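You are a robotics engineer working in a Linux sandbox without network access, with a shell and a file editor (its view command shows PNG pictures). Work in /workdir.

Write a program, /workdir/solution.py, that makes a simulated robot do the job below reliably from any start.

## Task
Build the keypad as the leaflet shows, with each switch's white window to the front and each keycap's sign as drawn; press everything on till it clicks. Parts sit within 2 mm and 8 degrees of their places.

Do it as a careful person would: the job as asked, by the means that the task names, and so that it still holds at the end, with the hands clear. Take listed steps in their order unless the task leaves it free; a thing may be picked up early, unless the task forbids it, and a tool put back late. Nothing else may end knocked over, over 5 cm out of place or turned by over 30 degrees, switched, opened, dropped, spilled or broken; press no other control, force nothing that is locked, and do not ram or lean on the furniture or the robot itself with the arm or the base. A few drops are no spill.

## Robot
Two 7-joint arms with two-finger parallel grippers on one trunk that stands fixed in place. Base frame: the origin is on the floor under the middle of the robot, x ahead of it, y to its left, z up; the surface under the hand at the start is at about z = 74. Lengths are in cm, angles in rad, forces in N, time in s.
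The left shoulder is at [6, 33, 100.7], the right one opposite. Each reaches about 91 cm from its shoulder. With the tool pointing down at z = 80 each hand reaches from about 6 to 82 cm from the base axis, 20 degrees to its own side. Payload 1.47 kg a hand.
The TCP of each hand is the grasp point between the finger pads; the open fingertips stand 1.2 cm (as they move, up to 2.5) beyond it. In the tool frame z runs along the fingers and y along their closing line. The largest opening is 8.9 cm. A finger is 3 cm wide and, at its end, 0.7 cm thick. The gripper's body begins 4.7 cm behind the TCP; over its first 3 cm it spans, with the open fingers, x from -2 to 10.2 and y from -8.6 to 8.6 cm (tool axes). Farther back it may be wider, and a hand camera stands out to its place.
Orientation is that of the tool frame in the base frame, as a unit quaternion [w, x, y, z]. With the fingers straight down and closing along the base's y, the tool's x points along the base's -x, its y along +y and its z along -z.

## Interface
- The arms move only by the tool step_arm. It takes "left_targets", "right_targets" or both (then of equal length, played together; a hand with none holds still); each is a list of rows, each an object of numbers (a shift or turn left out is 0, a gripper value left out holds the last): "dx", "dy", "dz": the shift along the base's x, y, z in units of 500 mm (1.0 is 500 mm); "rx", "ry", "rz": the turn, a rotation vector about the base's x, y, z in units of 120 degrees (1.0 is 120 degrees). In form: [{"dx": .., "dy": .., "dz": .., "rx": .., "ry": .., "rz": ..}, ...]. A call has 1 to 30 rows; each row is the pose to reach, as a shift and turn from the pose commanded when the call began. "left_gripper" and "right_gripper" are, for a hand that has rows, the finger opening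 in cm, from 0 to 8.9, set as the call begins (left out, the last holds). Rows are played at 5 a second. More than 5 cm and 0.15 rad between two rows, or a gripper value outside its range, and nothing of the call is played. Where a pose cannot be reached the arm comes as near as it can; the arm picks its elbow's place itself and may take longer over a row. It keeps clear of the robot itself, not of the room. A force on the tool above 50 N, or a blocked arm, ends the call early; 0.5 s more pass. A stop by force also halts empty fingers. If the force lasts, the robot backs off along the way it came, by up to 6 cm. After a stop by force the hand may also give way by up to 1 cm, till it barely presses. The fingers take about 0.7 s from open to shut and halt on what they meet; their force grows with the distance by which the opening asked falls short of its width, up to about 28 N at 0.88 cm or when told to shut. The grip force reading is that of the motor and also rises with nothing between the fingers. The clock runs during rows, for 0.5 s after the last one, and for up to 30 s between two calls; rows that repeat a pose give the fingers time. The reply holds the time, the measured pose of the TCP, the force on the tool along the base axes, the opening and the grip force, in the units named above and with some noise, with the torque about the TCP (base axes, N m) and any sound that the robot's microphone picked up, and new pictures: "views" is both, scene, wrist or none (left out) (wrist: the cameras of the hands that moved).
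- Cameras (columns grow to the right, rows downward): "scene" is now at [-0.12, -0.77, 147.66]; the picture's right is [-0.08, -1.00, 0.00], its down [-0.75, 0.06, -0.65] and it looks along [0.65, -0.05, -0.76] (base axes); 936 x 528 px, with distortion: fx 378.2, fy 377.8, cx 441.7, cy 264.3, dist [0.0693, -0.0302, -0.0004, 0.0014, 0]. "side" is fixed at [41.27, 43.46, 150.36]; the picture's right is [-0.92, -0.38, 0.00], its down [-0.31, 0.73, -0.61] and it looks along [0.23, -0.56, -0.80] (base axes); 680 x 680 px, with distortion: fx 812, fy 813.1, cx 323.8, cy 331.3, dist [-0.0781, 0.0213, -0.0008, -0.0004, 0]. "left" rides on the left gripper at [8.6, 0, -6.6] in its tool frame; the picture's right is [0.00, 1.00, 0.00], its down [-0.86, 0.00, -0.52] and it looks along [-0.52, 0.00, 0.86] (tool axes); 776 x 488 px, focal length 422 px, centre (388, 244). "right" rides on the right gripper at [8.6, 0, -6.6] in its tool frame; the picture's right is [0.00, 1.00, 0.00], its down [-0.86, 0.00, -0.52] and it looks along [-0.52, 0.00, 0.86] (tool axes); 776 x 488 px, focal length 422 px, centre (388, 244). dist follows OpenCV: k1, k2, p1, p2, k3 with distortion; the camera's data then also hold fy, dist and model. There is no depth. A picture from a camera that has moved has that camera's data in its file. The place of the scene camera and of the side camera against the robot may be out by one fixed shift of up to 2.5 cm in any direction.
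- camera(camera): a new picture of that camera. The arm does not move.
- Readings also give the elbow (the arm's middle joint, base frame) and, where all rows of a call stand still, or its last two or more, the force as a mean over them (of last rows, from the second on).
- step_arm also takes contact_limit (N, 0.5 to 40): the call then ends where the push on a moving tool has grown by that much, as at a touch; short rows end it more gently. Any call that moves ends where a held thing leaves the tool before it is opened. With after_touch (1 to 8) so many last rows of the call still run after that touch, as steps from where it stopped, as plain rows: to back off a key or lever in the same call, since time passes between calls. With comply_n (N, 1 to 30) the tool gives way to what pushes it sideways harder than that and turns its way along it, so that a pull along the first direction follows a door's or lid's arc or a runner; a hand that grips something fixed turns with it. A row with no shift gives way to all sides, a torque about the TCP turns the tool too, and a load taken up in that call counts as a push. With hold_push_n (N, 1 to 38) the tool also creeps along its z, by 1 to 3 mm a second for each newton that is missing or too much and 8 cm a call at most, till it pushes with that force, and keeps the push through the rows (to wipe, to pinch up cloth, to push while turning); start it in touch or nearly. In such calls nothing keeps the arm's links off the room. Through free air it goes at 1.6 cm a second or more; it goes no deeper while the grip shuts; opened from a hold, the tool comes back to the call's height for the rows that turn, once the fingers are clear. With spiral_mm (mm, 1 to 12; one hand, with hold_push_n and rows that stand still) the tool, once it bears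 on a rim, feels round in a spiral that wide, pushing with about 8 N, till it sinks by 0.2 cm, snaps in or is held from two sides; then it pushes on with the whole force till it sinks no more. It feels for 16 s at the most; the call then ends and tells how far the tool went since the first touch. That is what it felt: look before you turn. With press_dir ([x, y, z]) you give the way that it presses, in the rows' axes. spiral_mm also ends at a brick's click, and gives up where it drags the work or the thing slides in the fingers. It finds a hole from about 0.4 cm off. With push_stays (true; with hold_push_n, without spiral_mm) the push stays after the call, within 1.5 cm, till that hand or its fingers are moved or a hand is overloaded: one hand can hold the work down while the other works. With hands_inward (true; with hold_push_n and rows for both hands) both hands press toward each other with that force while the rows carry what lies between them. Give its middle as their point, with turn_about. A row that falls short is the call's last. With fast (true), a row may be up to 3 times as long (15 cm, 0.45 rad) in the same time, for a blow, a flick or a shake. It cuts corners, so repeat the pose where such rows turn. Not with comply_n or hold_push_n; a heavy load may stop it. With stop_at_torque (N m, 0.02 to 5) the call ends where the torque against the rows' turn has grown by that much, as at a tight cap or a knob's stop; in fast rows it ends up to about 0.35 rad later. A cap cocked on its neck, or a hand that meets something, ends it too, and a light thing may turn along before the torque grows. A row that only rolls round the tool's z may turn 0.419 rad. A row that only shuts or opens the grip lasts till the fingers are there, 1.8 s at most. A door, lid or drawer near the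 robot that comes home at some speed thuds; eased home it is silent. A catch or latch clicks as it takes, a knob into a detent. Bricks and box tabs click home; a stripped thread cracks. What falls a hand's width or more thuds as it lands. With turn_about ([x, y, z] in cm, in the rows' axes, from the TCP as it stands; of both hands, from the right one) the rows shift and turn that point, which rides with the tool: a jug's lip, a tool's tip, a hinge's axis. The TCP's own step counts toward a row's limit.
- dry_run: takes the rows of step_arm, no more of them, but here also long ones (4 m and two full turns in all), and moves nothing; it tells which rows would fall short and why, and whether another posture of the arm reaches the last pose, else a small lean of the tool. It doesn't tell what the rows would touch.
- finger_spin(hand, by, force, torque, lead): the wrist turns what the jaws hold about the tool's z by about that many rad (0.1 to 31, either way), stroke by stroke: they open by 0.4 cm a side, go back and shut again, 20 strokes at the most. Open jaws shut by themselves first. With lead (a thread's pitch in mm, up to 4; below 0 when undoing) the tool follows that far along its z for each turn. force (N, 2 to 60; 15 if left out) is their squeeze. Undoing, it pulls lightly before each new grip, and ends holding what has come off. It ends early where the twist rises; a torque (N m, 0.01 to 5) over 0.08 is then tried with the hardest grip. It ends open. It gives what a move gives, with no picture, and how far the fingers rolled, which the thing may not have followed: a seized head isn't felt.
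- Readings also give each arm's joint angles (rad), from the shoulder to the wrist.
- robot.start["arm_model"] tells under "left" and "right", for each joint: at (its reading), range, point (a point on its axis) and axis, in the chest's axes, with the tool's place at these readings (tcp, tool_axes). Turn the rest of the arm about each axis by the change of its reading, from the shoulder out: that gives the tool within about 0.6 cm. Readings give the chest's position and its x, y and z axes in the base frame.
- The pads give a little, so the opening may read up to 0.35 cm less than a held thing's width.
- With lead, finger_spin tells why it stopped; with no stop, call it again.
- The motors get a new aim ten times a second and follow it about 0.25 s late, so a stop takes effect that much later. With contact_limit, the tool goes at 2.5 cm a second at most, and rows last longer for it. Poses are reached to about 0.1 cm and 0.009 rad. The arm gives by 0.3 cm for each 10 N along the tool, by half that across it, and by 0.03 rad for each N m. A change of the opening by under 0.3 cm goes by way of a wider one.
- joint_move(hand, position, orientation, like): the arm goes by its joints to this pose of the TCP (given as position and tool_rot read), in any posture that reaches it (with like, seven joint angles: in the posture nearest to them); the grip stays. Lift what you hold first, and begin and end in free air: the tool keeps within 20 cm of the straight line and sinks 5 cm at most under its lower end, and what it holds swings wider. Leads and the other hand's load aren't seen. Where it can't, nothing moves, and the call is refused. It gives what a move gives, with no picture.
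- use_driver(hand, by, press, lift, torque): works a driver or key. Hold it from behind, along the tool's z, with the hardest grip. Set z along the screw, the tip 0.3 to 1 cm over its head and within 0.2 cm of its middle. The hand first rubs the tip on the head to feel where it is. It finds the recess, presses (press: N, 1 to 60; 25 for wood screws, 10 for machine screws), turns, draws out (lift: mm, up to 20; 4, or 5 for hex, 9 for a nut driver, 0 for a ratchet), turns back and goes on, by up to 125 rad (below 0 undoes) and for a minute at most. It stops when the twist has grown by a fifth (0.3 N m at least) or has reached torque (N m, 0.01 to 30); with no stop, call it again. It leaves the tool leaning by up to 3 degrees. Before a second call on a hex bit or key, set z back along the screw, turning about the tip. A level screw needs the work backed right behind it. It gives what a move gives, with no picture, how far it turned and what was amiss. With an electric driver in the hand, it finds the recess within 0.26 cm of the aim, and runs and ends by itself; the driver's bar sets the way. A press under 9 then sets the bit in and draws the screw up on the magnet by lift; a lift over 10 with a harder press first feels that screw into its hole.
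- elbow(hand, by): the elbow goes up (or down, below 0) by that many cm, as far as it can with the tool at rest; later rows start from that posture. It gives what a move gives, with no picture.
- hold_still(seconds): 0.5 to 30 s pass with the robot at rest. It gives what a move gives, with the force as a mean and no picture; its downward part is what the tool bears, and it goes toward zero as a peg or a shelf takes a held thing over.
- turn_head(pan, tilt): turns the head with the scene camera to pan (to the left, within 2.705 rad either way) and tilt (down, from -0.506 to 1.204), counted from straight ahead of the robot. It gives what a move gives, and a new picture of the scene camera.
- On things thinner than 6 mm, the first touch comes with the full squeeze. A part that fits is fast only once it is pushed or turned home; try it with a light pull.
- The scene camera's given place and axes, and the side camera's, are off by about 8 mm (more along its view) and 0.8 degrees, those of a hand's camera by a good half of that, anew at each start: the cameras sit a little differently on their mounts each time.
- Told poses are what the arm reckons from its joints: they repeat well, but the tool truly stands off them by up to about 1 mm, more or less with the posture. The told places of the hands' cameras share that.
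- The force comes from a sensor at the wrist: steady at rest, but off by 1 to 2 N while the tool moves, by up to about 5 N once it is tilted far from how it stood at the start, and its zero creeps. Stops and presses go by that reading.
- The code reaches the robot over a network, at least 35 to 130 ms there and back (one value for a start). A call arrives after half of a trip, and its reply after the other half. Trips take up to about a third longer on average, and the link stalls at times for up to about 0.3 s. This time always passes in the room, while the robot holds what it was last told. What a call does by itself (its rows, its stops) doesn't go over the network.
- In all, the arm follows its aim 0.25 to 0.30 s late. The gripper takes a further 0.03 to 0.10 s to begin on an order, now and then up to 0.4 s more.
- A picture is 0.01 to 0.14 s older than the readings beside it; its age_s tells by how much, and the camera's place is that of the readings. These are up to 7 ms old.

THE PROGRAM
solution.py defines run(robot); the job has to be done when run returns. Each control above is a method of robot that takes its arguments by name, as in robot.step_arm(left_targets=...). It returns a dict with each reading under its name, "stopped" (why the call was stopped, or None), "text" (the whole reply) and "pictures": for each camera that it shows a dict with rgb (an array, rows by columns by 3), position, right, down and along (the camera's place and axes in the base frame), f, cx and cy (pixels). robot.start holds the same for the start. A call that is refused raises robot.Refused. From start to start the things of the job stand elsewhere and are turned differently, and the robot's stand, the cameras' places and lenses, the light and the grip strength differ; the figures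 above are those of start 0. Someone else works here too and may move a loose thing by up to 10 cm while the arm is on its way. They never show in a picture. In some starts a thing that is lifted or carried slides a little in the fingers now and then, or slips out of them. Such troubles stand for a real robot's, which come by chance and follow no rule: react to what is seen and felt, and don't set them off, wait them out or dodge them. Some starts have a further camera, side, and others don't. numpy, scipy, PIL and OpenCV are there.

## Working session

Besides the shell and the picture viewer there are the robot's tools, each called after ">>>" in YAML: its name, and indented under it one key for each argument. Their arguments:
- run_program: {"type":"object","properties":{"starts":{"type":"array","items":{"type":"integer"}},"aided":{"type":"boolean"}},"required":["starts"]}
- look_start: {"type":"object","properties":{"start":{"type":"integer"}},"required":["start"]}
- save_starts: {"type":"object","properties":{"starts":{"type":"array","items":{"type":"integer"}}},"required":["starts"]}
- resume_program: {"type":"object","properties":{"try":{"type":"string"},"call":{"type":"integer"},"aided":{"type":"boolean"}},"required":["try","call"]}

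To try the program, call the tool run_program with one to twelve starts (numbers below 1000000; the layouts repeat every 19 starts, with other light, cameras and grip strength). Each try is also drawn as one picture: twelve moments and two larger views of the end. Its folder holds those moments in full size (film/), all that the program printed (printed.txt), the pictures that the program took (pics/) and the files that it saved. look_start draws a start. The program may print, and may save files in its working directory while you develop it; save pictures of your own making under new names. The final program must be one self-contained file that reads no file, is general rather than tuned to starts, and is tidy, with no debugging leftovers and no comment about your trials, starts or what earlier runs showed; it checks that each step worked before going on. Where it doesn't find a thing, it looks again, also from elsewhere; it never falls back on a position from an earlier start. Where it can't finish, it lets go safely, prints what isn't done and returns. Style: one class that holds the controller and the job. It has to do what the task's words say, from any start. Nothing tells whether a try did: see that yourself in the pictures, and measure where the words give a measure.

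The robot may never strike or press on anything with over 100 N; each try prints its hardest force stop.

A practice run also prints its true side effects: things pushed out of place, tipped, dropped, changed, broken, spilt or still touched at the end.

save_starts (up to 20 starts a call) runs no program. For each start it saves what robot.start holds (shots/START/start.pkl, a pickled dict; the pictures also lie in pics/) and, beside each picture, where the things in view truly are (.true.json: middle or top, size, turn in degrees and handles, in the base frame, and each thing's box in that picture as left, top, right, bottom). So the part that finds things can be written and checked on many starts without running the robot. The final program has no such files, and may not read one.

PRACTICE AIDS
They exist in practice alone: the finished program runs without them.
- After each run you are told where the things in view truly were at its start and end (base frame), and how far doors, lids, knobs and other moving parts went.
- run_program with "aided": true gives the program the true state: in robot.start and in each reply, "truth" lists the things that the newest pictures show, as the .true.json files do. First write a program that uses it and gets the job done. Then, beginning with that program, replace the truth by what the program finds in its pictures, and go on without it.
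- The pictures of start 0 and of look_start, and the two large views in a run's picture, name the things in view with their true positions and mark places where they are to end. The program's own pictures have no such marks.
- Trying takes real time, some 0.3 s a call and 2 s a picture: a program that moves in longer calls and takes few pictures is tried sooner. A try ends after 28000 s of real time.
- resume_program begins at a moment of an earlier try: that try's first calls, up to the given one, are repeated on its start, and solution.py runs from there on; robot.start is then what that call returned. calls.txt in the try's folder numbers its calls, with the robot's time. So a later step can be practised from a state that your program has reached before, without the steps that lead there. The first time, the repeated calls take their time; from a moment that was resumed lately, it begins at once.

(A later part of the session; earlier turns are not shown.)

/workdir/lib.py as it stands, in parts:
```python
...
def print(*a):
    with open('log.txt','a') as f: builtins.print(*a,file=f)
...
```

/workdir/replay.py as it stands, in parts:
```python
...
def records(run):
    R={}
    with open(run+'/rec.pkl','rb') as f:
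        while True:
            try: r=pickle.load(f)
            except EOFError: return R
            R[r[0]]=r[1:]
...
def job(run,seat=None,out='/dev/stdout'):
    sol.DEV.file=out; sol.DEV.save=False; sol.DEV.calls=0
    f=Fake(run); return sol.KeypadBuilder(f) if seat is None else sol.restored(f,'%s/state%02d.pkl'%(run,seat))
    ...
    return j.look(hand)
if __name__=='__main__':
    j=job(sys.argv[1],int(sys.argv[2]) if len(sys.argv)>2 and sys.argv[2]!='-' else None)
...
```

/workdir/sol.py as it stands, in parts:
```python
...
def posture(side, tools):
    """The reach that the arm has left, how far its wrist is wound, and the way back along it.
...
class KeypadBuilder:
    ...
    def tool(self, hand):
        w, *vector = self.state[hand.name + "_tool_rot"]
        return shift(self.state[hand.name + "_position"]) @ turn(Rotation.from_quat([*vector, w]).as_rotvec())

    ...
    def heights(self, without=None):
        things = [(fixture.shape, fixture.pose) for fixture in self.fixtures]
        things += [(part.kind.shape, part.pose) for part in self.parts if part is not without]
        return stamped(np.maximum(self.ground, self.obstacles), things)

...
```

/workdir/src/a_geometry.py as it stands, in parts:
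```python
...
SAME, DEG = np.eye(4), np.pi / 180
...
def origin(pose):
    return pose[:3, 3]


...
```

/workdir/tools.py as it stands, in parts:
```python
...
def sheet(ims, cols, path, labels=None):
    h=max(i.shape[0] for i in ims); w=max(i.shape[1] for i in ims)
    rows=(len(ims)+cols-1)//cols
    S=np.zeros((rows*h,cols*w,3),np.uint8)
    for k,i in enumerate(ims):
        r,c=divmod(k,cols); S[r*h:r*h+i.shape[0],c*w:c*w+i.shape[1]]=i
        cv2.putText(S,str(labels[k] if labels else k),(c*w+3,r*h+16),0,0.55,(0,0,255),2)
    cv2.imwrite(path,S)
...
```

>>> run_program:
  starts: [17,11,3,0]

```text
start 17: the program ran to its end; ended at 87 s after 47 calls; force stops 0; side effects: none; picture: runs/009_start17/film.png
truly, at the start (base frame, cm): key switch middle [61.7, 18.5, 75.8], turned -90.0 degrees; key switch middle [61.7, 15.3, 75.8], turned 0.0 degrees; key switch middle [61.7, 12.1, 75.8], turned -90.0 degrees; key switch middle [61.7, 8.9, 75.8], turned -90.0 degrees; key switch middle [55.7, 18.5, 75.8], turned -180.0 degrees; key switch middle [55.7, 15.3, 75.8], turned -90.0 degrees; key switch middle [55.7, 12.1, 75.8], turned 0.0 degrees; key switch middle [55.7, 8.9, 75.8], turned -90.0 degrees; blue screen middle [66.9, 11.8, 75.3], turned -81.0 degrees; blue keycap middle [57.7, -23.2, 75.2], turned -86.0 degrees; green keycap middle [52.7, -23.2, 75.2], turned -98.0 degrees; purple keycap middle [62.7, -19.0, 75.2], turned -10.0 degrees; red keycap middle [52.7, -14.8, 75.2], turned -80.0 degrees; white keycap middle [56.7, -13.4, 75.2], turned -160.0 degrees; yellow keycap middle [62.7, -14.8, 75.2], turned -174.0 degrees; orange keycap middle [52.7, -19.0, 75.2], turned -83.0 degrees
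truly, at the end (base frame, cm): key switch middle [61.7, 18.5, 75.8], turned -90.0 degrees; key switch middle [61.7, 15.3, 75.8], turned 0.0 degrees; key switch middle [61.7, 12.1, 75.8], turned -90.0 degrees; key switch middle [61.7, 8.9, 75.8], turned -90.0 degrees; key switch middle [55.7, 18.5, 75.8], turned -180.0 degrees; key switch middle [55.7, 15.3, 75.8], turned -90.0 degrees; key switch middle [55.7, 12.1, 75.8], turned 0.0 degrees; key switch middle [59.9, 1.8, 76.5], turned -90.0 degrees; blue screen middle [66.9, 11.8, 75.3], turned -81.0 degrees; blue keycap middle [57.7, -23.2, 75.2], turned -86.0 degrees; green keycap middle [52.7, -23.2, 75.2], turned -98.0 degrees; purple keycap middle [62.7, -19.0, 75.2], turned -10.0 degrees; red keycap middle [52.7, -14.8, 75.2], turned -80.0 degrees; white keycap middle [56.7, -13.4, 75.2], turned -160.0 degrees; yellow keycap middle [62.7, -14.8, 75.2], turned -174.0 degrees; orange keycap middle [52.7, -19.0, 75.2], turned -83.0 degrees

start 11: the program ran to its end; ended at 272 s after 97 calls; force stops 0; side effects: none; picture: runs/009_start11/film.png
truly, at the start (base frame, cm): key switch middle [71.7, 13.5, 75.8], turned -90.0 degrees; key switch middle [71.7, 10.3, 75.8], turned 0.0 degrees; key switch middle [71.7, 7.1, 75.8], turned -90.0 degrees; key switch middle [71.7, 3.9, 75.8], turned -90.0 degrees; key switch middle [65.7, 13.5, 75.8], turned -180.0 degrees; key switch middle [65.7, 10.3, 75.8], turned -90.0 degrees; key switch middle [65.7, 7.1, 75.8], turned 0.0 degrees; key switch middle [65.7, 3.9, 75.8], turned -90.0 degrees; blue screen middle [74.8, 19.4, 75.6], turned -34.0 degrees; blue keycap middle [67.7, -28.2, 75.2], turned -86.0 degrees; green keycap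 middle [63.3, -29.7, 75.2], turned 62.0 degrees; purple keycap middle [72.7, -24.0, 75.2], turned -10.0 degrees; red keycap middle [62.7, -19.8, 75.2], turned -80.0 degrees; white keycap middle [67.7, -19.8, 75.2], turned -95.0 degrees; yellow keycap middle [72.7, -19.8, 75.2], turned -174.0 degrees; orange keycap middle [63.6, -24.3, 75.2], turned -23.0 degrees
truly, at the end (base frame, cm): key switch middle [71.7, 13.5, 75.8], turned -90.0 degrees; key switch middle [71.7, 10.3, 75.8], turned 0.0 degrees; key switch middle [71.7, 7.1, 75.8], turned -90.0 degrees; key switch middle [71.7, 3.9, 75.8], turned -90.0 degrees; key switch middle [65.7, 13.5, 75.8], turned -180.0 degrees; key switch middle [65.7, 10.3, 75.8], turned -90.0 degrees; key switch middle [65.7, 7.1, 75.8], turned 0.0 degrees; key switch middle [69.8, -3.3, 76.5], turned -89.0 degrees; blue screen middle [74.8, 19.4, 75.6], turned -34.0 degrees; blue keycap middle [67.7, -28.2, 75.2], turned -86.0 degrees; green keycap middle [63.3, -29.7, 75.2], turned 62.0 degrees; purple keycap middle [72.7, -24.0, 75.2], turned -10.0 degrees; red keycap middle [62.7, -19.8, 75.2], turned -80.0 degrees; white keycap middle [67.7, -19.8, 75.2], turned -95.0 degrees; yellow keycap middle [72.7, -19.8, 75.2], turned -174.0 degrees; orange keycap middle [63.6, -24.3, 75.2], turned -23.0 degrees
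the right hand did not get where it was sent; looking again
the right hand did not get where it was sent; looking again
the right hand did not get where it was sent; looking again
the right hand did not get where it was sent; looking again
the right hand did not get where it was sent; looking again
the right hand did not get where it was sent; looking again
the right hand did not get where it was sent; looking again

start 3: the program ran to its end; ended at 89 s after 47 calls; force stops 0; side effects: none; picture: runs/009_start3/film.png
truly, at the start (base frame, cm): key switch middle [61.7, 13.5, 75.8], turned -90.0 degrees; key switch middle [61.7, 10.3, 75.8], turned 0.0 degrees; key switch middle [61.7, 7.1, 75.8], turned -90.0 degrees; key switch middle [61.7, 3.9, 75.8], turned -90.0 degrees; key switch middle [55.7, 13.5, 75.8], turned -180.0 degrees; key switch middle [55.7, 10.3, 75.8], turned -90.0 degrees; key switch middle [55.7, 7.1, 75.8], turned 0.0 degrees; key switch middle [55.7, 3.9, 75.8], turned -90.0 degrees; blue screen middle [43.0, -12.9, 75.0], turned -101.0 degrees; blue keycap middle [57.7, -28.2, 75.2], turned -86.0 degrees; green keycap middle [52.7, -28.2, 75.2], turned -98.0 degrees; purple keycap middle [62.7, -24.0, 75.2], turned -10.0 degrees; red keycap middle [51.6, -17.9, 75.2], turned -25.0 degrees; white keycap middle [57.7, -19.8, 75.2], turned -95.0 degrees; yellow keycap middle [62.7, -19.8, 75.2], turned -174.0 degrees; orange keycap middle [52.7, -24.0, 75.2], turned -83.0 degrees
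truly, at the end (base frame, cm): key switch middle [61.7, 13.5, 75.8], turned -90.0 degrees; key switch middle [61.7, 10.3, 75.8], turned 0.0 degrees; key switch middle [61.7, 7.1, 75.8], turned -90.0 degrees; key switch middle [61.7, 3.9, 75.8], turned -90.0 degrees; key switch middle [55.7, 13.5, 75.8], turned -180.0 degrees; key switch middle [55.7, 10.3, 75.8], turned -90.0 degrees; key switch middle [55.7, 7.1, 75.8], turned 0.0 degrees; key switch middle [59.9, -3.2, 76.5], turned -90.0 degrees; blue screen middle [43.0, -12.9, 75.0], turned -101.0 degrees; blue keycap middle [57.7, -28.2, 75.2], turned -86.0 degrees; green keycap middle [52.7, -28.2, 75.2], turned -98.0 degrees; purple keycap middle [62.7, -24.0, 75.2], turned -10.0 degrees; red keycap middle [51.6, -17.9, 75.2], turned -25.0 degrees; white keycap middle [57.7, -19.8, 75.2], turned -95.0 degrees; yellow keycap middle [62.7, -19.8, 75.2], turned -174.0 degrees; orange keycap middle [52.7, -24.0, 75.2], turned -83.0 degrees

start 0: the program ran to its end; ended at 989 s after 314 calls; force stops 0; side effects: none; picture: runs/009_start0/film.png
truly, at the start (base frame, cm): key switch middle [66.7, 13.5, 75.8], turned -90.0 degrees; key switch middle [66.7, 10.3, 75.8], turned 0.0 degrees; key switch middle [66.7, 7.1, 75.8], turned -90.0 degrees; key switch middle [66.7, 3.9, 75.8], turned -90.0 degrees; key switch middle [60.7, 13.5, 75.8], turned -180.0 degrees; key switch middle [60.7, 10.3, 75.8], turned -90.0 degrees; key switch middle [60.7, 7.1, 75.8], turned 0.0 degrees; key switch middle [60.7, 3.9, 75.8], turned -90.0 degrees; blue screen middle [57.3, 19.5, 75.7], turned -52.0 degrees; blue keycap middle [62.7, -28.2, 75.2], turned -86.0 degrees; green keycap middle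 [57.7, -28.2, 75.2], turned -98.0 degrees; purple keycap middle [67.7, -24.0, 75.2], turned -10.0 degrees; red keycap middle [59.3, -18.8, 75.2], turned -12.0 degrees; white keycap middle [62.7, -19.8, 75.2], turned -95.0 degrees; yellow keycap middle [67.2, -17.9, 75.2], turned 4.0 degrees; orange keycap middle [57.7, -24.0, 75.2], turned -83.0 degrees
truly, at the end (base frame, cm): key switch middle [66.7, 13.5, 75.8], turned -90.0 degrees; key switch middle [66.7, 10.3, 75.8], turned 0.0 degrees; key switch middle [66.7, 7.1, 75.8], turned -90.0 degrees; key switch middle [66.7, 3.9, 75.8], turned -90.0 degrees; key switch middle [60.7, 13.5, 75.8], turned -180.0 degrees; key switch middle [60.7, 10.3, 75.8], turned -90.0 degrees; key switch middle [60.7, 7.1, 75.8], turned 0.0 degrees; key switch middle [60.7, 3.9, 75.8], turned -90.0 degrees; blue screen middle [57.3, 19.5, 75.7], turned -52.0 degrees; blue keycap middle [62.7, -28.2, 75.2], turned -86.0 degrees; green keycap middle [57.7, -28.2, 75.2], turned -98.0 degrees; purple keycap middle [67.7, -24.0, 75.2], turned -10.0 degrees; red keycap middle [59.3, -18.8, 75.2], turned -12.0 degrees; white keycap middle [62.7, -19.8, 75.2], turned -95.0 degrees; yellow keycap middle [67.2, -17.9, 75.2], turned 4.0 degrees; orange keycap middle [57.7, -24.0, 75.2], turned -83.0 degrees
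no hand can take the switch to its seat; looking again
no hand can take the switch to its seat; looking again
no hand can take the switch to its seat; looking again
no hand can take the switch to its seat; looking again
no hand can take the switch to its seat; looking again
no hand can take the switch to its seat; looking again
no hand can take the switch to its seat; looking again
no hand can take the switch to its seat; looking again
no hand can take the switch to its seat; looking again
no hand can take the switch to its seat; looking again
no hand can take the switch to its seat; looking again
no hand can take the switch to its seat; looking again
no hand can take the switch to its seat; looking again
no hand can take the switch to its seat; looking again
Not fitted: switch, switch, switch, switch, switch, switch, switch, switch, screen, red keycap, purple keycap, green keycap, blue keycap, pink keycap, orange keycap, yellow keycap, white keycap, knob, knob
```

```bash
cd /workdir && cat runs/009_start17/log.txt && head -60 runs/009_start11/log.txt | cut -c1-220 && head -32 runs/009_start0/log.txt
```

```text
  18   16.9 body 0.90 [59.81 -3.00 76.25 0.000 0.000 0.008]
  23   27.6 calibrated left [-0.10 0.18 -0.06 -0.004 -0.005 0.005] [59.73 -3.03 76.43 -0.000 0.000 0.001] [0.87 0.88 0.88 0.94 0.83 0.80 0.80 0.86]
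  28   37.5 calibrated right [0.13 0.04 0.03 0.004 -0.000 0.001] [59.62 -2.99 76.37 -0.000 0.000 -0.001] [0.91 0.91 0.89 0.92 0.77 0.75 0.75 0.72]
  28   37.5 fixture 0.79 [58.75 13.66 75.72 0.000 0.000 0.002]
  28   37.5 fixture 0.92 [69.20 15.98 75.65 0.000 0.000 0.002]
  28   37.5    noticed red keycap 0.95 [52.74 -14.91 74.70 -0.000 -0.000 0.18]
  28   37.5    noticed purple keycap 0.94 [62.78 -19.11 74.70 -0.000 -0.000 1.38]
  28   37.5    noticed yellow keycap 0.91 [62.77 -14.91 74.70 -0.000 0.000 -1.47]
  28   37.5    noticed blue keycap 0.91 [57.62 -23.22 74.70 -0.000 0.000 0.057]
  28   37.5    noticed orange keycap 0.91 [52.61 -18.99 74.70 -0.000 -0.000 0.11]
  28   37.5    noticed green keycap 0.91 [52.61 -23.21 74.70 -0.000 0.000 -0.16]
  28   37.5    noticed switch 0.86 [61.75 8.88 75.72 0.000 0.000 0.010]
  28   37.5    noticed white keycap 0.86 [56.62 -13.41 74.70 -0.000 -0.000 -1.23]
  28   37.5    noticed switch 0.85 [55.73 15.26 75.72 -0.000 0.000 0.007]
  28   37.5    noticed pink keycap 0.85 [57.61 -18.98 74.70 0.000 -0.000 -0.20]
  28   37.5    noticed switch 0.84 [61.72 18.47 75.72 -0.000 0.000 0.012]
  28   37.5    noticed switch 0.82 [61.72 15.26 75.72 0.000 -0.000 1.55]
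  28   37.5    noticed switch 0.81 [61.73 12.08 75.72 -0.000 0.000 0.006]
  28   37.5    noticed switch 0.80 [55.62 12.10 75.72 0.000 0.000 1.56]
  28   37.5    noticed switch 0.79 [55.70 18.47 75.72 -0.000 -0.000 -1.57]
  28   37.5    noticed switch 0.71 [55.74 8.83 75.72 0.000 0.000 -0.001]
  28   37.5    noticed screen 0.63 [66.69 12.31 75.66 0.20 -0.52 0.18]
  28   37.5    noticed knob 0.87 [49.11 -6.16 74.70 0.001 -0.000 -0.000]
  28   37.5    noticed knob 0.84 [72.05 -27.03 74.70 0.001 0.001 -0.000]
  28   37.5 ==== seat 0 cpu 35.89
  28   37.5 plan switch right cost 0.86 from [55.74 8.83 75.72] to [59.87 1.79 76.40] grasp [0.00 0.00 2.68] lean 0.00 own 0.81
  30   71.2    follow tray [-0.04 0.10 0.01 -0.001 0.001 -0.003] 0.68
  30   71.2    seen 0.80 [-0.03 0.13 0.01 -0.000 0.000 -0.003]
  32   73.9       settle [-0.08 0.01 -0.07 -0.002 0.002 0.001]
  33   74.7       settle [0.06 -0.00 -0.03 -0.002 0.002 0.001]
  34   75.5       settle [-0.04 0.02 0.06 -0.002 -0.004 0.001]
  35   76.8    gripped 1.35 [0.00 -0.30 -0.10] [-0.03 0.04 0.09 -0.002 -0.006 0.001]
  38   80.0    in hand 0.79 [0.03 -0.01 0.04 -0.001 0.001 0.001] w 1.35
  38   80.0    follow body [0.02 0.07 0.02 -0.000 0.001 -0.001] 0.87
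  39   81.0       lower [-0.01 -0.03 0.87 0.003 -0.001 -0.003] [0.00 0.10 0.10]
  40   81.8       lower [-0.02 -0.02 0.66 0.003 -0.001 0.005] [0.10 0.00 0.00]
  41   82.6       press [-0.01 0.01 0.37 -0.005 0.007 -0.003] [0.00 0.40 0.10] 
  42   83.4       press [0.04 -0.00 0.17 -0.005 0.007 -0.003] [0.30 0.40 0.30] 
  43   84.2       press [0.06 0.06 0.06 -0.003 0.007 -0.003] [-0.70 -0.60 3.40] 
  44   85.0       NOTE heard: snap
  44   85.0       press [0.04 0.02 -0.01 -0.003 0.003 -0.003] [-0.30 -0.30 4.00] CLICK
  45   86.0       let go [-0.11 -0.11 -0.16 0.000 0.002 -0.000] [0.00 -0.40 -0.30] 2.24
  47   87.3    follow body [0.03 0.04 0.04 0.000 0.001 -0.001] 0.86
  47   87.3    seated switch 0.89 [0.00 0.01 0.02 -0.002 0.000 -0.002]
  47   87.3 ==== seat 1 cpu 37.15
  47   87.3 ==== end 1 cpu 37.18
  18   15.4 body 0.91 [70.04 -8.04 76.52 0.000 0.000 0.006]
  23   27.4 calibrated left [-0.48 0.18 0.42 0.001 0.003 0.005] [69.72 -7.94 76.29 0.000 0.000 0.002] [0.89 0.85 0.84 0.88 0.77 0.79 0.82 0.78]
  28   38.0 calibrated right [0.13 0.24 -0.02 0.012 0.004 0.004] [69.72 -7.89 76.40 0.000 0.000 0.001] [0.95 0.90 0.91 0.92 0.80 0.78 0.84 0.76]
  28   38.0 fixture 0.80 [68.62 8.77 75.73 0.000 0.000 0.001]
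  28   38.0 fixture 0.92 [79.37 11.30 75.51 0.000 0.000 0.003]
  28   38.0    noticed green keycap 0.95 [63.39 -29.67 74.65 -0.000 0.000 2.64]
  28   38.0    noticed orange keycap 0.94 [63.70 -24.25 74.65 -0.000 -0.000 1.19]
  28   38.0    noticed purple keycap 0.94 [72.81 -23.94 74.65 0.000 -0.000 1.37]
  28   38.0    noticed blue keycap 0.94 [67.82 -28.15 74.64 -0.000 -0.000 0.059]
  28   38.0    noticed red keycap 0.93 [62.79 -19.74 74.65 -0.000 -0.000 0.19]
  28   38.0    noticed yellow keycap 0.89 [72.71 -19.71 74.65 0.000 0.000 -1.42]
  28   38.0    noticed pink keycap 0.87 [67.80 -23.93 74.65 0.000 -0.000 -0.22]
  28   38.0    noticed switch 0.82 [65.72 4.02 75.73 -0.000 0.000 0.016]
  28   38.0    noticed switch 0.79 [65.71 7.24 75.73 -0.000 0.000 1.56]
  28   38.0    noticed white keycap 0.77 [67.79 -19.74 74.65 -0.000 0.000 -0.089]
  28   38.0    noticed switch 0.74 [65.63 13.56 75.73 -0.000 0.000 -1.58]
  28   38.0    noticed screen 0.73 [74.59 19.56 75.77 0.48 -0.52 0.93]
  28   38.0    noticed switch 0.72 [71.64 13.56 75.73 0.000 0.000 -0.004]
  28   38.0    noticed switch 0.70 [71.59 10.42 75.73 -0.000 0.000 1.56]
  28   38.0    noticed switch 0.65 [71.73 4.05 75.73 0.000 0.000 0.027]
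  28   38.0    noticed knob 0.82 [58.71 -10.72 74.64 0.000 -0.001 0.000]
  28   38.0    noticed knob 0.80 [47.69 -7.71 73.95 0.001 0.000 -0.000]
  28   38.0 ==== seat 0 cpu 47.47
  28   38.0 plan switch right cost 2.08 from [65.72 4.02 75.73] to [69.91 -3.12 76.35] grasp [0.00 0.18 2.77] lean 10.00 own 0.95
  29   69.7       NOTE right hand out of reach, approached as far as the arm can: row 4 (row 4: the arm is stretched; short by 0.9 cm and 0.0 rad)
  30   71.9       NOTE right hand out of reach, approached as far as the arm can: row 8 (row 8: the arm is stretched; short by 0.3 cm and 0.052 rad)
  30   71.9 TROUBLE the right hand did not get where it was sent
  31   72.9       NOTE right hand out of reach, approached as far as the arm can: row 1 (row 1: the arm is stretched; short by 0.5 cm and 0.0 rad)
  33   77.8    follow body [0.04 0.00 0.03 -0.000 -0.000 0.000] 0.92
  33   77.8    follow tray [0.01 -0.02 0.08 0.001 -0.000 -0.003] 0.64
  33   77.8 plan switch right cost 2.04 from [65.69 3.99 75.81] to [69.95 -3.12 76.38] grasp [0.00 0.20 2.68] lean 5.00 own 0.74
  34   86.8       NOTE right hand out of reach, approached as far as the arm can: row 8 (row 8: the arm is stretched; short by 0.4 cm and 0.122 rad)
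  35   87.9       NOTE right hand out of reach, approached as far as the arm can: row 2 (row 2: the arm is stretched; short by 0.4 cm and 0.122 rad)
  36   89.5 TROUBLE the right hand did not get where it was sent
  39   92.6    follow body [-0.03 -0.00 -0.01 -0.000 0.000 0.000] 0.93
  39   92.6 plan switch right cost 2.03 from [65.66 3.98 75.81] to [69.93 -3.12 76.37] grasp [0.00 0.20 2.68] lean 5.00 own 0.74
  40   98.0       NOTE right hand out of reach, approached as far as the arm can: row 4 (row 4: the arm is stretched; short by 4.1 cm and 0.0 rad)
  42  105.2 TROUBLE the right hand did not get where it was sent
  46  115.6    follow body [-0.06 -0.13 -0.09 -0.000 0.000 0.016] 0.88
  46  115.6    follow tray [0.01 -0.04 -0.11 -0.000 0.000 0.001] 0.67
  46  115.6 plan switch right cost 2.00 from [65.67 3.95 75.70] to [69.79 -3.25 76.28] grasp [0.00 0.40 2.69] lean 5.00 own 0.77
  49  132.7       NOTE right hand out of reach, approached as far as the arm can: row 10 (row 10: the arm is stretched; short by 0.5 cm and 0.035 rad)
  49  132.7 TROUBLE the right hand did not get where it was sent
  50  133.5       NOTE right hand out of reach, approached as far as the arm can: row 1 (row 1: the arm is stretched; short by 0.6 cm and 0.0 rad)
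  54  144.3    follow body [0.03 -0.00 -0.05 -0.000 0.000 -0.000] 0.82
  54  144.3    follow tray [-0.01 0.06 -0.01 0.000 -0.000 0.000] 0.64
  54  144.3    follow tray [-0.11 -0.16 -0.01 -0.000 0.000 -0.002] 0.93
  54  144.3 plan switch right cost 2.01 from [65.65 3.99 75.69] to [69.83 -3.25 76.24] grasp [0.00 0.20 2.68] lean 5.00 own 0.74
  57  163.0       NOTE right hand out of reach, approached as far as the arm can: row 10 (row 10: the arm is stretched; short by 0.3 cm and 0.017 rad)
  57  163.0 TROUBLE the right hand did not get where it was sent
  58  164.9       NOTE right hand out of reach, approached as far as the arm can: row 2 (row 2: the arm is stretched; short by 0.9 cm and 0.0 rad)
  62  175.6    follow tray [0.04 -0.01 -0.00 0.000 -0.000 0.001] 0.69
  62  175.6    follow tray [0.06 -0.01 0.00 0.000 -0.000 -0.000] 0.91
  62  175.6 plan switch right cost 2.01 from [65.69 3.97 75.69] to [69.83 -3.25 76.24] grasp [0.00 0.20 2.68] lean 5.00 own 0.74
  65  194.0       NOTE right hand out of reach, approached as far as the arm can: row 10 (row 10: the arm is stretched; short by 0.4 cm and 0.017 rad)
  65  194.0 TROUBLE the right hand did not get where it was sent
  66  194.9       NOTE right hand out of reach, approached as far as the arm can: row 1 (row 1: the arm is stretched; short by 0.5 cm and 0.0 rad)
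  70  205.6    follow body [0.03 -0.02 -0.01 -0.000 0.000 -0.001] 0.81
  70  205.6    follow tray [0.02 0.03 -0.03 0.000 -0.000 0.000] 0.68
  70  205.6    follow tray [-0.01 0.00 -0.00 0.000 -0.000 -0.000] 0.92
  18   15.0 body 0.90 [64.53 -7.77 76.32 0.000 0.000 -0.002]
  23   26.5 calibrated left [0.47 0.37 -0.21 -0.006 0.004 -0.004] [64.76 -7.95 76.37 0.000 0.000 0.002] [0.79 0.74 0.77 0.88 0.76 0.77 0.79 0.72]
  28   36.6 calibrated right [0.38 0.28 -0.40 -0.004 -0.003 -0.001] [64.59 -7.89 76.45 0.000 0.000 -0.001] [0.96 0.93 0.89 0.90 0.81 0.79 0.78 0.74]
  28   36.6 fixture 0.82 [63.70 8.76 75.83 -0.000 -0.000 -3.14]
  28   36.6 fixture 0.92 [74.18 11.22 75.55 0.000 0.000 -0.000]
  28   36.6    noticed green keycap 0.95 [57.59 -28.13 74.71 -0.000 0.000 -0.16]
  28   36.6    noticed orange keycap 0.94 [57.60 -23.92 74.71 -0.000 0.000 0.11]
  28   36.6    noticed blue keycap 0.93 [62.60 -28.11 74.71 -0.000 -0.000 0.060]
  28   36.6    noticed purple keycap 0.92 [67.59 -23.91 74.71 -0.000 -0.000 1.38]
  28   36.6    noticed red keycap 0.91 [59.20 -18.71 74.71 -0.000 -0.000 1.34]
  28   36.6    noticed yellow keycap 0.86 [67.30 -17.85 74.71 0.000 -0.000 1.65]
  28   36.6    noticed pink keycap 0.84 [62.59 -23.90 74.71 0.000 -0.000 -0.21]
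  28   36.6    noticed switch 0.84 [60.56 10.37 75.82 -0.000 0.000 0.000]
  28   36.6    noticed white keycap 0.79 [62.64 -19.65 74.71 -0.000 0.000 -0.067]
  28   36.6    noticed switch 0.78 [66.53 3.98 75.83 -0.000 0.000 0.016]
  28   36.6    noticed switch 0.74 [60.56 7.19 75.83 -0.000 0.000 1.56]
  28   36.6    noticed switch 0.73 [60.56 13.61 75.82 0.000 0.000 -1.55]
  28   36.6    noticed screen 0.69 [57.56 19.54 75.06 0.33 -0.50 0.61]
  28   36.6    noticed switch 0.69 [66.52 7.17 75.83 -0.000 0.000 0.012]
  28   36.6    noticed switch 0.63 [66.57 10.37 75.82 -0.000 0.000 1.56]
  28   36.6    noticed switch 0.63 [66.67 13.59 75.83 -0.000 0.000 -0.014]
  28   36.6    noticed switch 0.59 [60.72 3.98 75.82 -0.000 0.000 -0.020]
  28   36.6    noticed knob 0.83 [50.62 -14.58 74.01 0.000 -0.000 0.000]
  28   36.6    noticed knob 0.74 [75.22 -4.15 74.71 0.000 0.001 0.000]
  28   36.6 ==== seat 0 cpu 43.54
  28   36.6 TROUBLE no hand can take the switch to its seat
  46   83.4 body 0.90 [64.57 -7.78 76.35 0.000 0.000 -0.002]
  51   93.9 calibrated left [0.48 0.36 -0.21 -0.007 0.004 -0.004] [64.81 -7.97 76.38 0.000 0.000 0.001] [0.83 0.81 0.68 0.63 0.80 0.78 0.81 0.82]
  56  103.9 calibrated right [0.39 0.28 -0.41 -0.004 -0.003 -0.000] [64.63 -7.89 76.46 0.000 0.000 -0.002] [0.96 0.93 0.85 0.87 0.79 0.76 0.81 0.79]
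  56  103.9 fixture 0.79 [63.65 8.86 75.77 0.000 0.000 -0.001]
  56  103.9 fixture 0.93 [74.21 11.19 75.61 0.000 0.000 -0.002]
  56  103.9    noticed orange keycap 0.94 [57.64 -23.90 74.72 -0.000 -0.000 0.12]
```

```bash
cd /workdir && cat > t_map.py <<'E'
import sys; from replay import *; from sol import *; from tools import sheet
def mapim(j):
    H=j.heights()[100:700,100:1100][::-1,::-1]; d=H-H.min()
    return cv2.applyColorMap(np.clip(np.log1p(d*1.5)*70,0,255).astype('u1'),cv2.COLORMAP_TURBO)
if __name__=='__main__':
    sheet([mapim(job(r,0))[::3,::3].repeat(2,0).repeat(2,1) for r in sys.argv[1:]],2 if len(sys.argv)<6 else 3,'v/a.png',[r[5:] for r in sys.argv[1:]])
E
python3 t_map.py runs/009_*; cat > t_reach.py <<'E'
from replay import *; from sol import *
np.set_printoptions(suppress=True,precision=2,linewidth=200)
run='runs/009_start11'; R=records(run); j=job(run,0)
for n,(c,a,r) in R.items():
    if c=='step_arm' and n>26 and n<70:
        j.state=r; h=j.hands['right_targets' in a]; T=j.tool(h); s,w,b=posture(h.side,T)
        print(n,h.name,len(a[h.name+'_targets']),origin(T),T[:3,2],'slack %.2f wind %d'%(s,w/DEG),r[h.name+'_joint angles'],'SHORT' if 'reach' in r['text'] else '',r['stopped'])
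print(R[29][2]['text'])
E
python3 t_reach.py
```

```text
27 right 14 [70.   -7.78 88.01] [ 0.01  0.17 -0.99] slack 4.22 wind 111 [0.534, 0.845, -0.36, 1.112, 0.463, 1.197, -1.381]  None
29 right 22 [ 69.93  -7.85 102.96] [ 0.01  0.17 -0.98] slack -0.01 wind 111 [0.377, 1.002, -0.325, 0.374, 0.445, 1.726, -1.222] SHORT None
30 right 15 [ 68.44  -4.3  102.77] [ 0.    0.17 -0.99] slack 0.02 wind 167 [0.375, 0.998, -0.016, 0.372, 0.173, 1.707, -0.192] SHORT None
31 right 3 [ 68.32  -4.42 103.16] [ 0.    0.17 -0.99] slack 0.05 wind 167 [0.374, 1.009, -0.01, 0.34, 0.169, 1.728, -0.19] SHORT None
32 right 21 [63.02 -3.55 91.39] [-0.    0.01 -1.  ] slack 6.31 wind 37 [0.195, 0.682, 0.419, 1.285, -0.269, 1.229, -2.349]  None
34 right 22 [ 63.03  -2.99 107.78] [ 0.01  0.01 -1.  ] slack 0.02 wind 58 [0.447, 0.906, 0.169, 0.363, -0.131, 1.868, -2.089] SHORT None
35 right 22 [ 63.    -2.87 107.68] [ 0.    0.01 -1.  ] slack 0.02 wind 65 [0.45, 0.878, 0.143, 0.415, -0.106, 1.843, -1.974] SHORT None
36 right 4 [62.95 -2.83 94.46] [ 0.    0.02 -1.  ] slack 5.36 wind 65 [0.408, 0.637, 0.112, 1.22, -0.056, 1.279, -1.963]  None
37 right 3 [62.96 -2.8  97.02] [ 0.    0.02 -1.  ] slack 4.54 wind 65 [0.41, 0.632, 0.115, 1.154, -0.056, 1.349, -1.963]  None
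38 right 6 [60.56 -2.69 92.05] [-0.17  0.02 -0.99] slack 4.19 wind 33 [0.328, 0.733, 0.241, 1.124, -0.061, 1.438, -2.503]  None
40 right 22 [ 60.42  -2.76 103.72] [-0.17  0.02 -0.99] slack 0.09 wind 33 [0.421, 0.881, 0.164, 0.513, -0.03, 1.892, -2.505] SHORT None
41 right 22 [63.03  0.76 90.67] [ 0.04  0.17 -0.98] slack 7.46 wind 169 [0.595, 0.635, -0.141, 1.363, 0.251, 1.049, -0.295]  None
42 right 4 [62.97  1.15 77.59] [ 0.03  0.17 -0.99] slack 8.78 wind 169 [0.576, 0.813, -0.094, 1.449, 0.284, 0.787, -0.346]  None
43 right 3 [63.04  0.85 80.  ] [ 0.03  0.17 -0.99] slack 8.79 wind 169 [0.576, 0.771, -0.101, 1.449, 0.274, 0.833, -0.333]  None
44 right 22 [ 41.98 -33.   102.92] [-0.  0. -1.] slack 25.74 wind 34 [0.401, -0.428, -0.335, 2.251, -0.141, 1.302, -2.414]  None
45 left 13 [60.82  0.14 92.12] [-0.16 -0.05 -0.99] slack 3.49 wind 47 [0.588, 0.766, -0.166, 1.059, 0.236, 1.445, -2.384]  None
47 left 13 [ 41.94  32.97 102.97] [-0.   -0.01 -1.  ] slack 25.72 wind 34 [0.555, -0.456, -0.461, 2.25, -0.197, 1.312, -2.356]  None
48 right 22 [ 57.86  -8.15 101.59] [-0.    0.06 -1.  ] slack 9.36 wind 215 [0.469, 0.323, -0.056, 1.492, 0.077, 1.307, 0.586]  None
49 right 17 [ 64.68   2.82 100.86] [-0.    0.08 -1.  ] slack 0.01 wind 289 [0.55, 1.026, -0.152, 0.367, 0.206, 1.712, 1.899] SHORT None
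50 right 3 [ 64.64   2.69 101.14] [-0.    0.08 -1.  ] slack -0.01 wind 289 [0.55, 1.014, -0.15, 0.38, 0.204, 1.709, 1.897] SHORT None
51 right 22 [ 49.05 -21.82 102.48] [-0.    0.02 -1.  ] slack 19.60 wind 118 [0.408, -0.119, -0.157, 2.004, 0.003, 1.25, -1.059]  None
52 right 11 [ 41.94 -32.97 103.01] [ 0.  0. -1.] slack 25.81 wind 34 [0.482, -0.447, -0.4, 2.253, -0.175, 1.306, -2.374]  None
53 left 10 [59.43  1.97 91.42] [ 0.  0. -1.] slack 8.58 wind 37 [0.737, 0.564, -0.281, 1.442, 0.161, 1.159, -2.583]  None
55 left 10 [ 41.97  33.07 102.98] [-0. -0. -1.] slack 25.72 wind 33 [0.567, -0.461, -0.471, 2.25, -0.206, 1.314, -2.351]  None
56 right 22 [ 57.78  -8.23 101.57] [ 0.    0.06 -1.  ] slack 9.62 wind 215 [0.529, 0.316, -0.126, 1.506, 0.096, 1.297, 0.576]  None
57 right 17 [ 64.72   2.77 100.94] [ 0.    0.09 -1.  ] slack 0.06 wind 290 [0.555, 1.037, -0.204, 0.349, 0.255, 1.719, 1.902] SHORT None
58 right 3 [ 64.58   2.66 101.6 ] [ 0.    0.09 -1.  ] slack 0.02 wind 290 [0.546, 0.993, -0.127, 0.408, 0.185, 1.698, 1.911] SHORT None
59 right 22 [ 49.   -21.81 102.54] [ 0.    0.03 -1.  ] slack 19.72 wind 119 [0.346, -0.124, -0.098, 2.009, 0.016, 1.244, -1.059]  None
60 right 11 [ 41.95 -32.92 103.05] [ 0.  0. -1.] slack 25.73 wind 34 [0.38, -0.429, -0.316, 2.253, -0.134, 1.3, -2.412]  None
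61 left 10 [59.3   1.94 91.41] [-0. -0. -1.] slack 8.57 wind 36 [0.742, 0.562, -0.288, 1.443, 0.168, 1.162, -2.594]  None
63 left 10 [ 42.    33.12 102.95] [ 0.  0. -1.] slack 25.84 wind 34 [0.574, -0.466, -0.476, 2.253, -0.215, 1.311, -2.339]  None
64 right 22 [ 57.74  -8.22 101.45] [ 0.    0.06 -1.  ] slack 9.73 wind 215 [0.454, 0.314, -0.037, 1.51, 0.07, 1.293, 0.592]  None
65 right 17 [ 64.75   2.83 100.89] [ 0.01  0.08 -1.  ] slack 0.05 wind 290 [0.545, 1.042, -0.133, 0.339, 0.187, 1.719, 1.92] SHORT None
66 right 3 [ 64.68   2.62 101.09] [ 0.    0.08 -1.  ] slack 0.04 wind 290 [0.543, 1.033, -0.126, 0.346, 0.182, 1.723, 1.916] SHORT None
67 right 22 [ 49.05 -21.89 102.48] [-0.    0.02 -1.  ] slack 19.61 wind 118 [0.178, -0.119, 0.061, 2.005, 0.03, 1.25, -1.079]  None
68 right 11 [ 41.93 -33.   103.04] [ 0. -0. -1.] slack 25.81 wind 34 [0.225, -0.415, -0.187, 2.257, -0.08, 1.293, -2.47]  None
69 left 10 [59.36  1.98 91.41] [ 0.  0. -1.] slack 8.68 wind 37 [0.757, 0.564, -0.307, 1.445, 0.173, 1.157, -2.594]  None
t: 69.7
left_position: [41.97, 32.95, 103.04]
left_tool_rot: [0.001, -0.294, 0.956, 0.001]
left_force: [-0.2, -0.2, 0.3]
left_moment: [0.03, -0.02, 0.0]
left_gripper_width: 8.89
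left_grasp_force: 0.0
left_joint angles: [0.557, -0.459, -0.457, 2.25, -0.208, 1.314, -2.349]
left_elbow: [-0.2, 39.58, 129.1]
right_position: [69.93, -7.85, 102.96]
right_tool_rot: [-0.06, 0.725, 0.683, 0.063]
right_force: [-0.2, -0.7, 0.6]
right_moment: [0.09, -0.03, -0.02]
right_gripper_width: 2.35
right_grasp_force: 0.1
right_joint angles: [0.377, 1.002, -0.325, 0.374, 0.445, 1.726, -1.222]
right_elbow: [32.09, -24.51, 112.3]
right hand out of reach, approached as far as the arm can: row 4 (row 4: the arm is stretched; short by 0.9 cm and 0.0 rad)
right joints allow a turn about the tool's z of: [4.189, -1.92]
chest position: [-0.01, 0.0, 100.69]
chest axes: [[1.0, 0.0, 0.0], [0.0, 1.0, 0.0], [0.0, 0.0, 1.0]]
head pan, tilt: [-0.012, 0.864]
```

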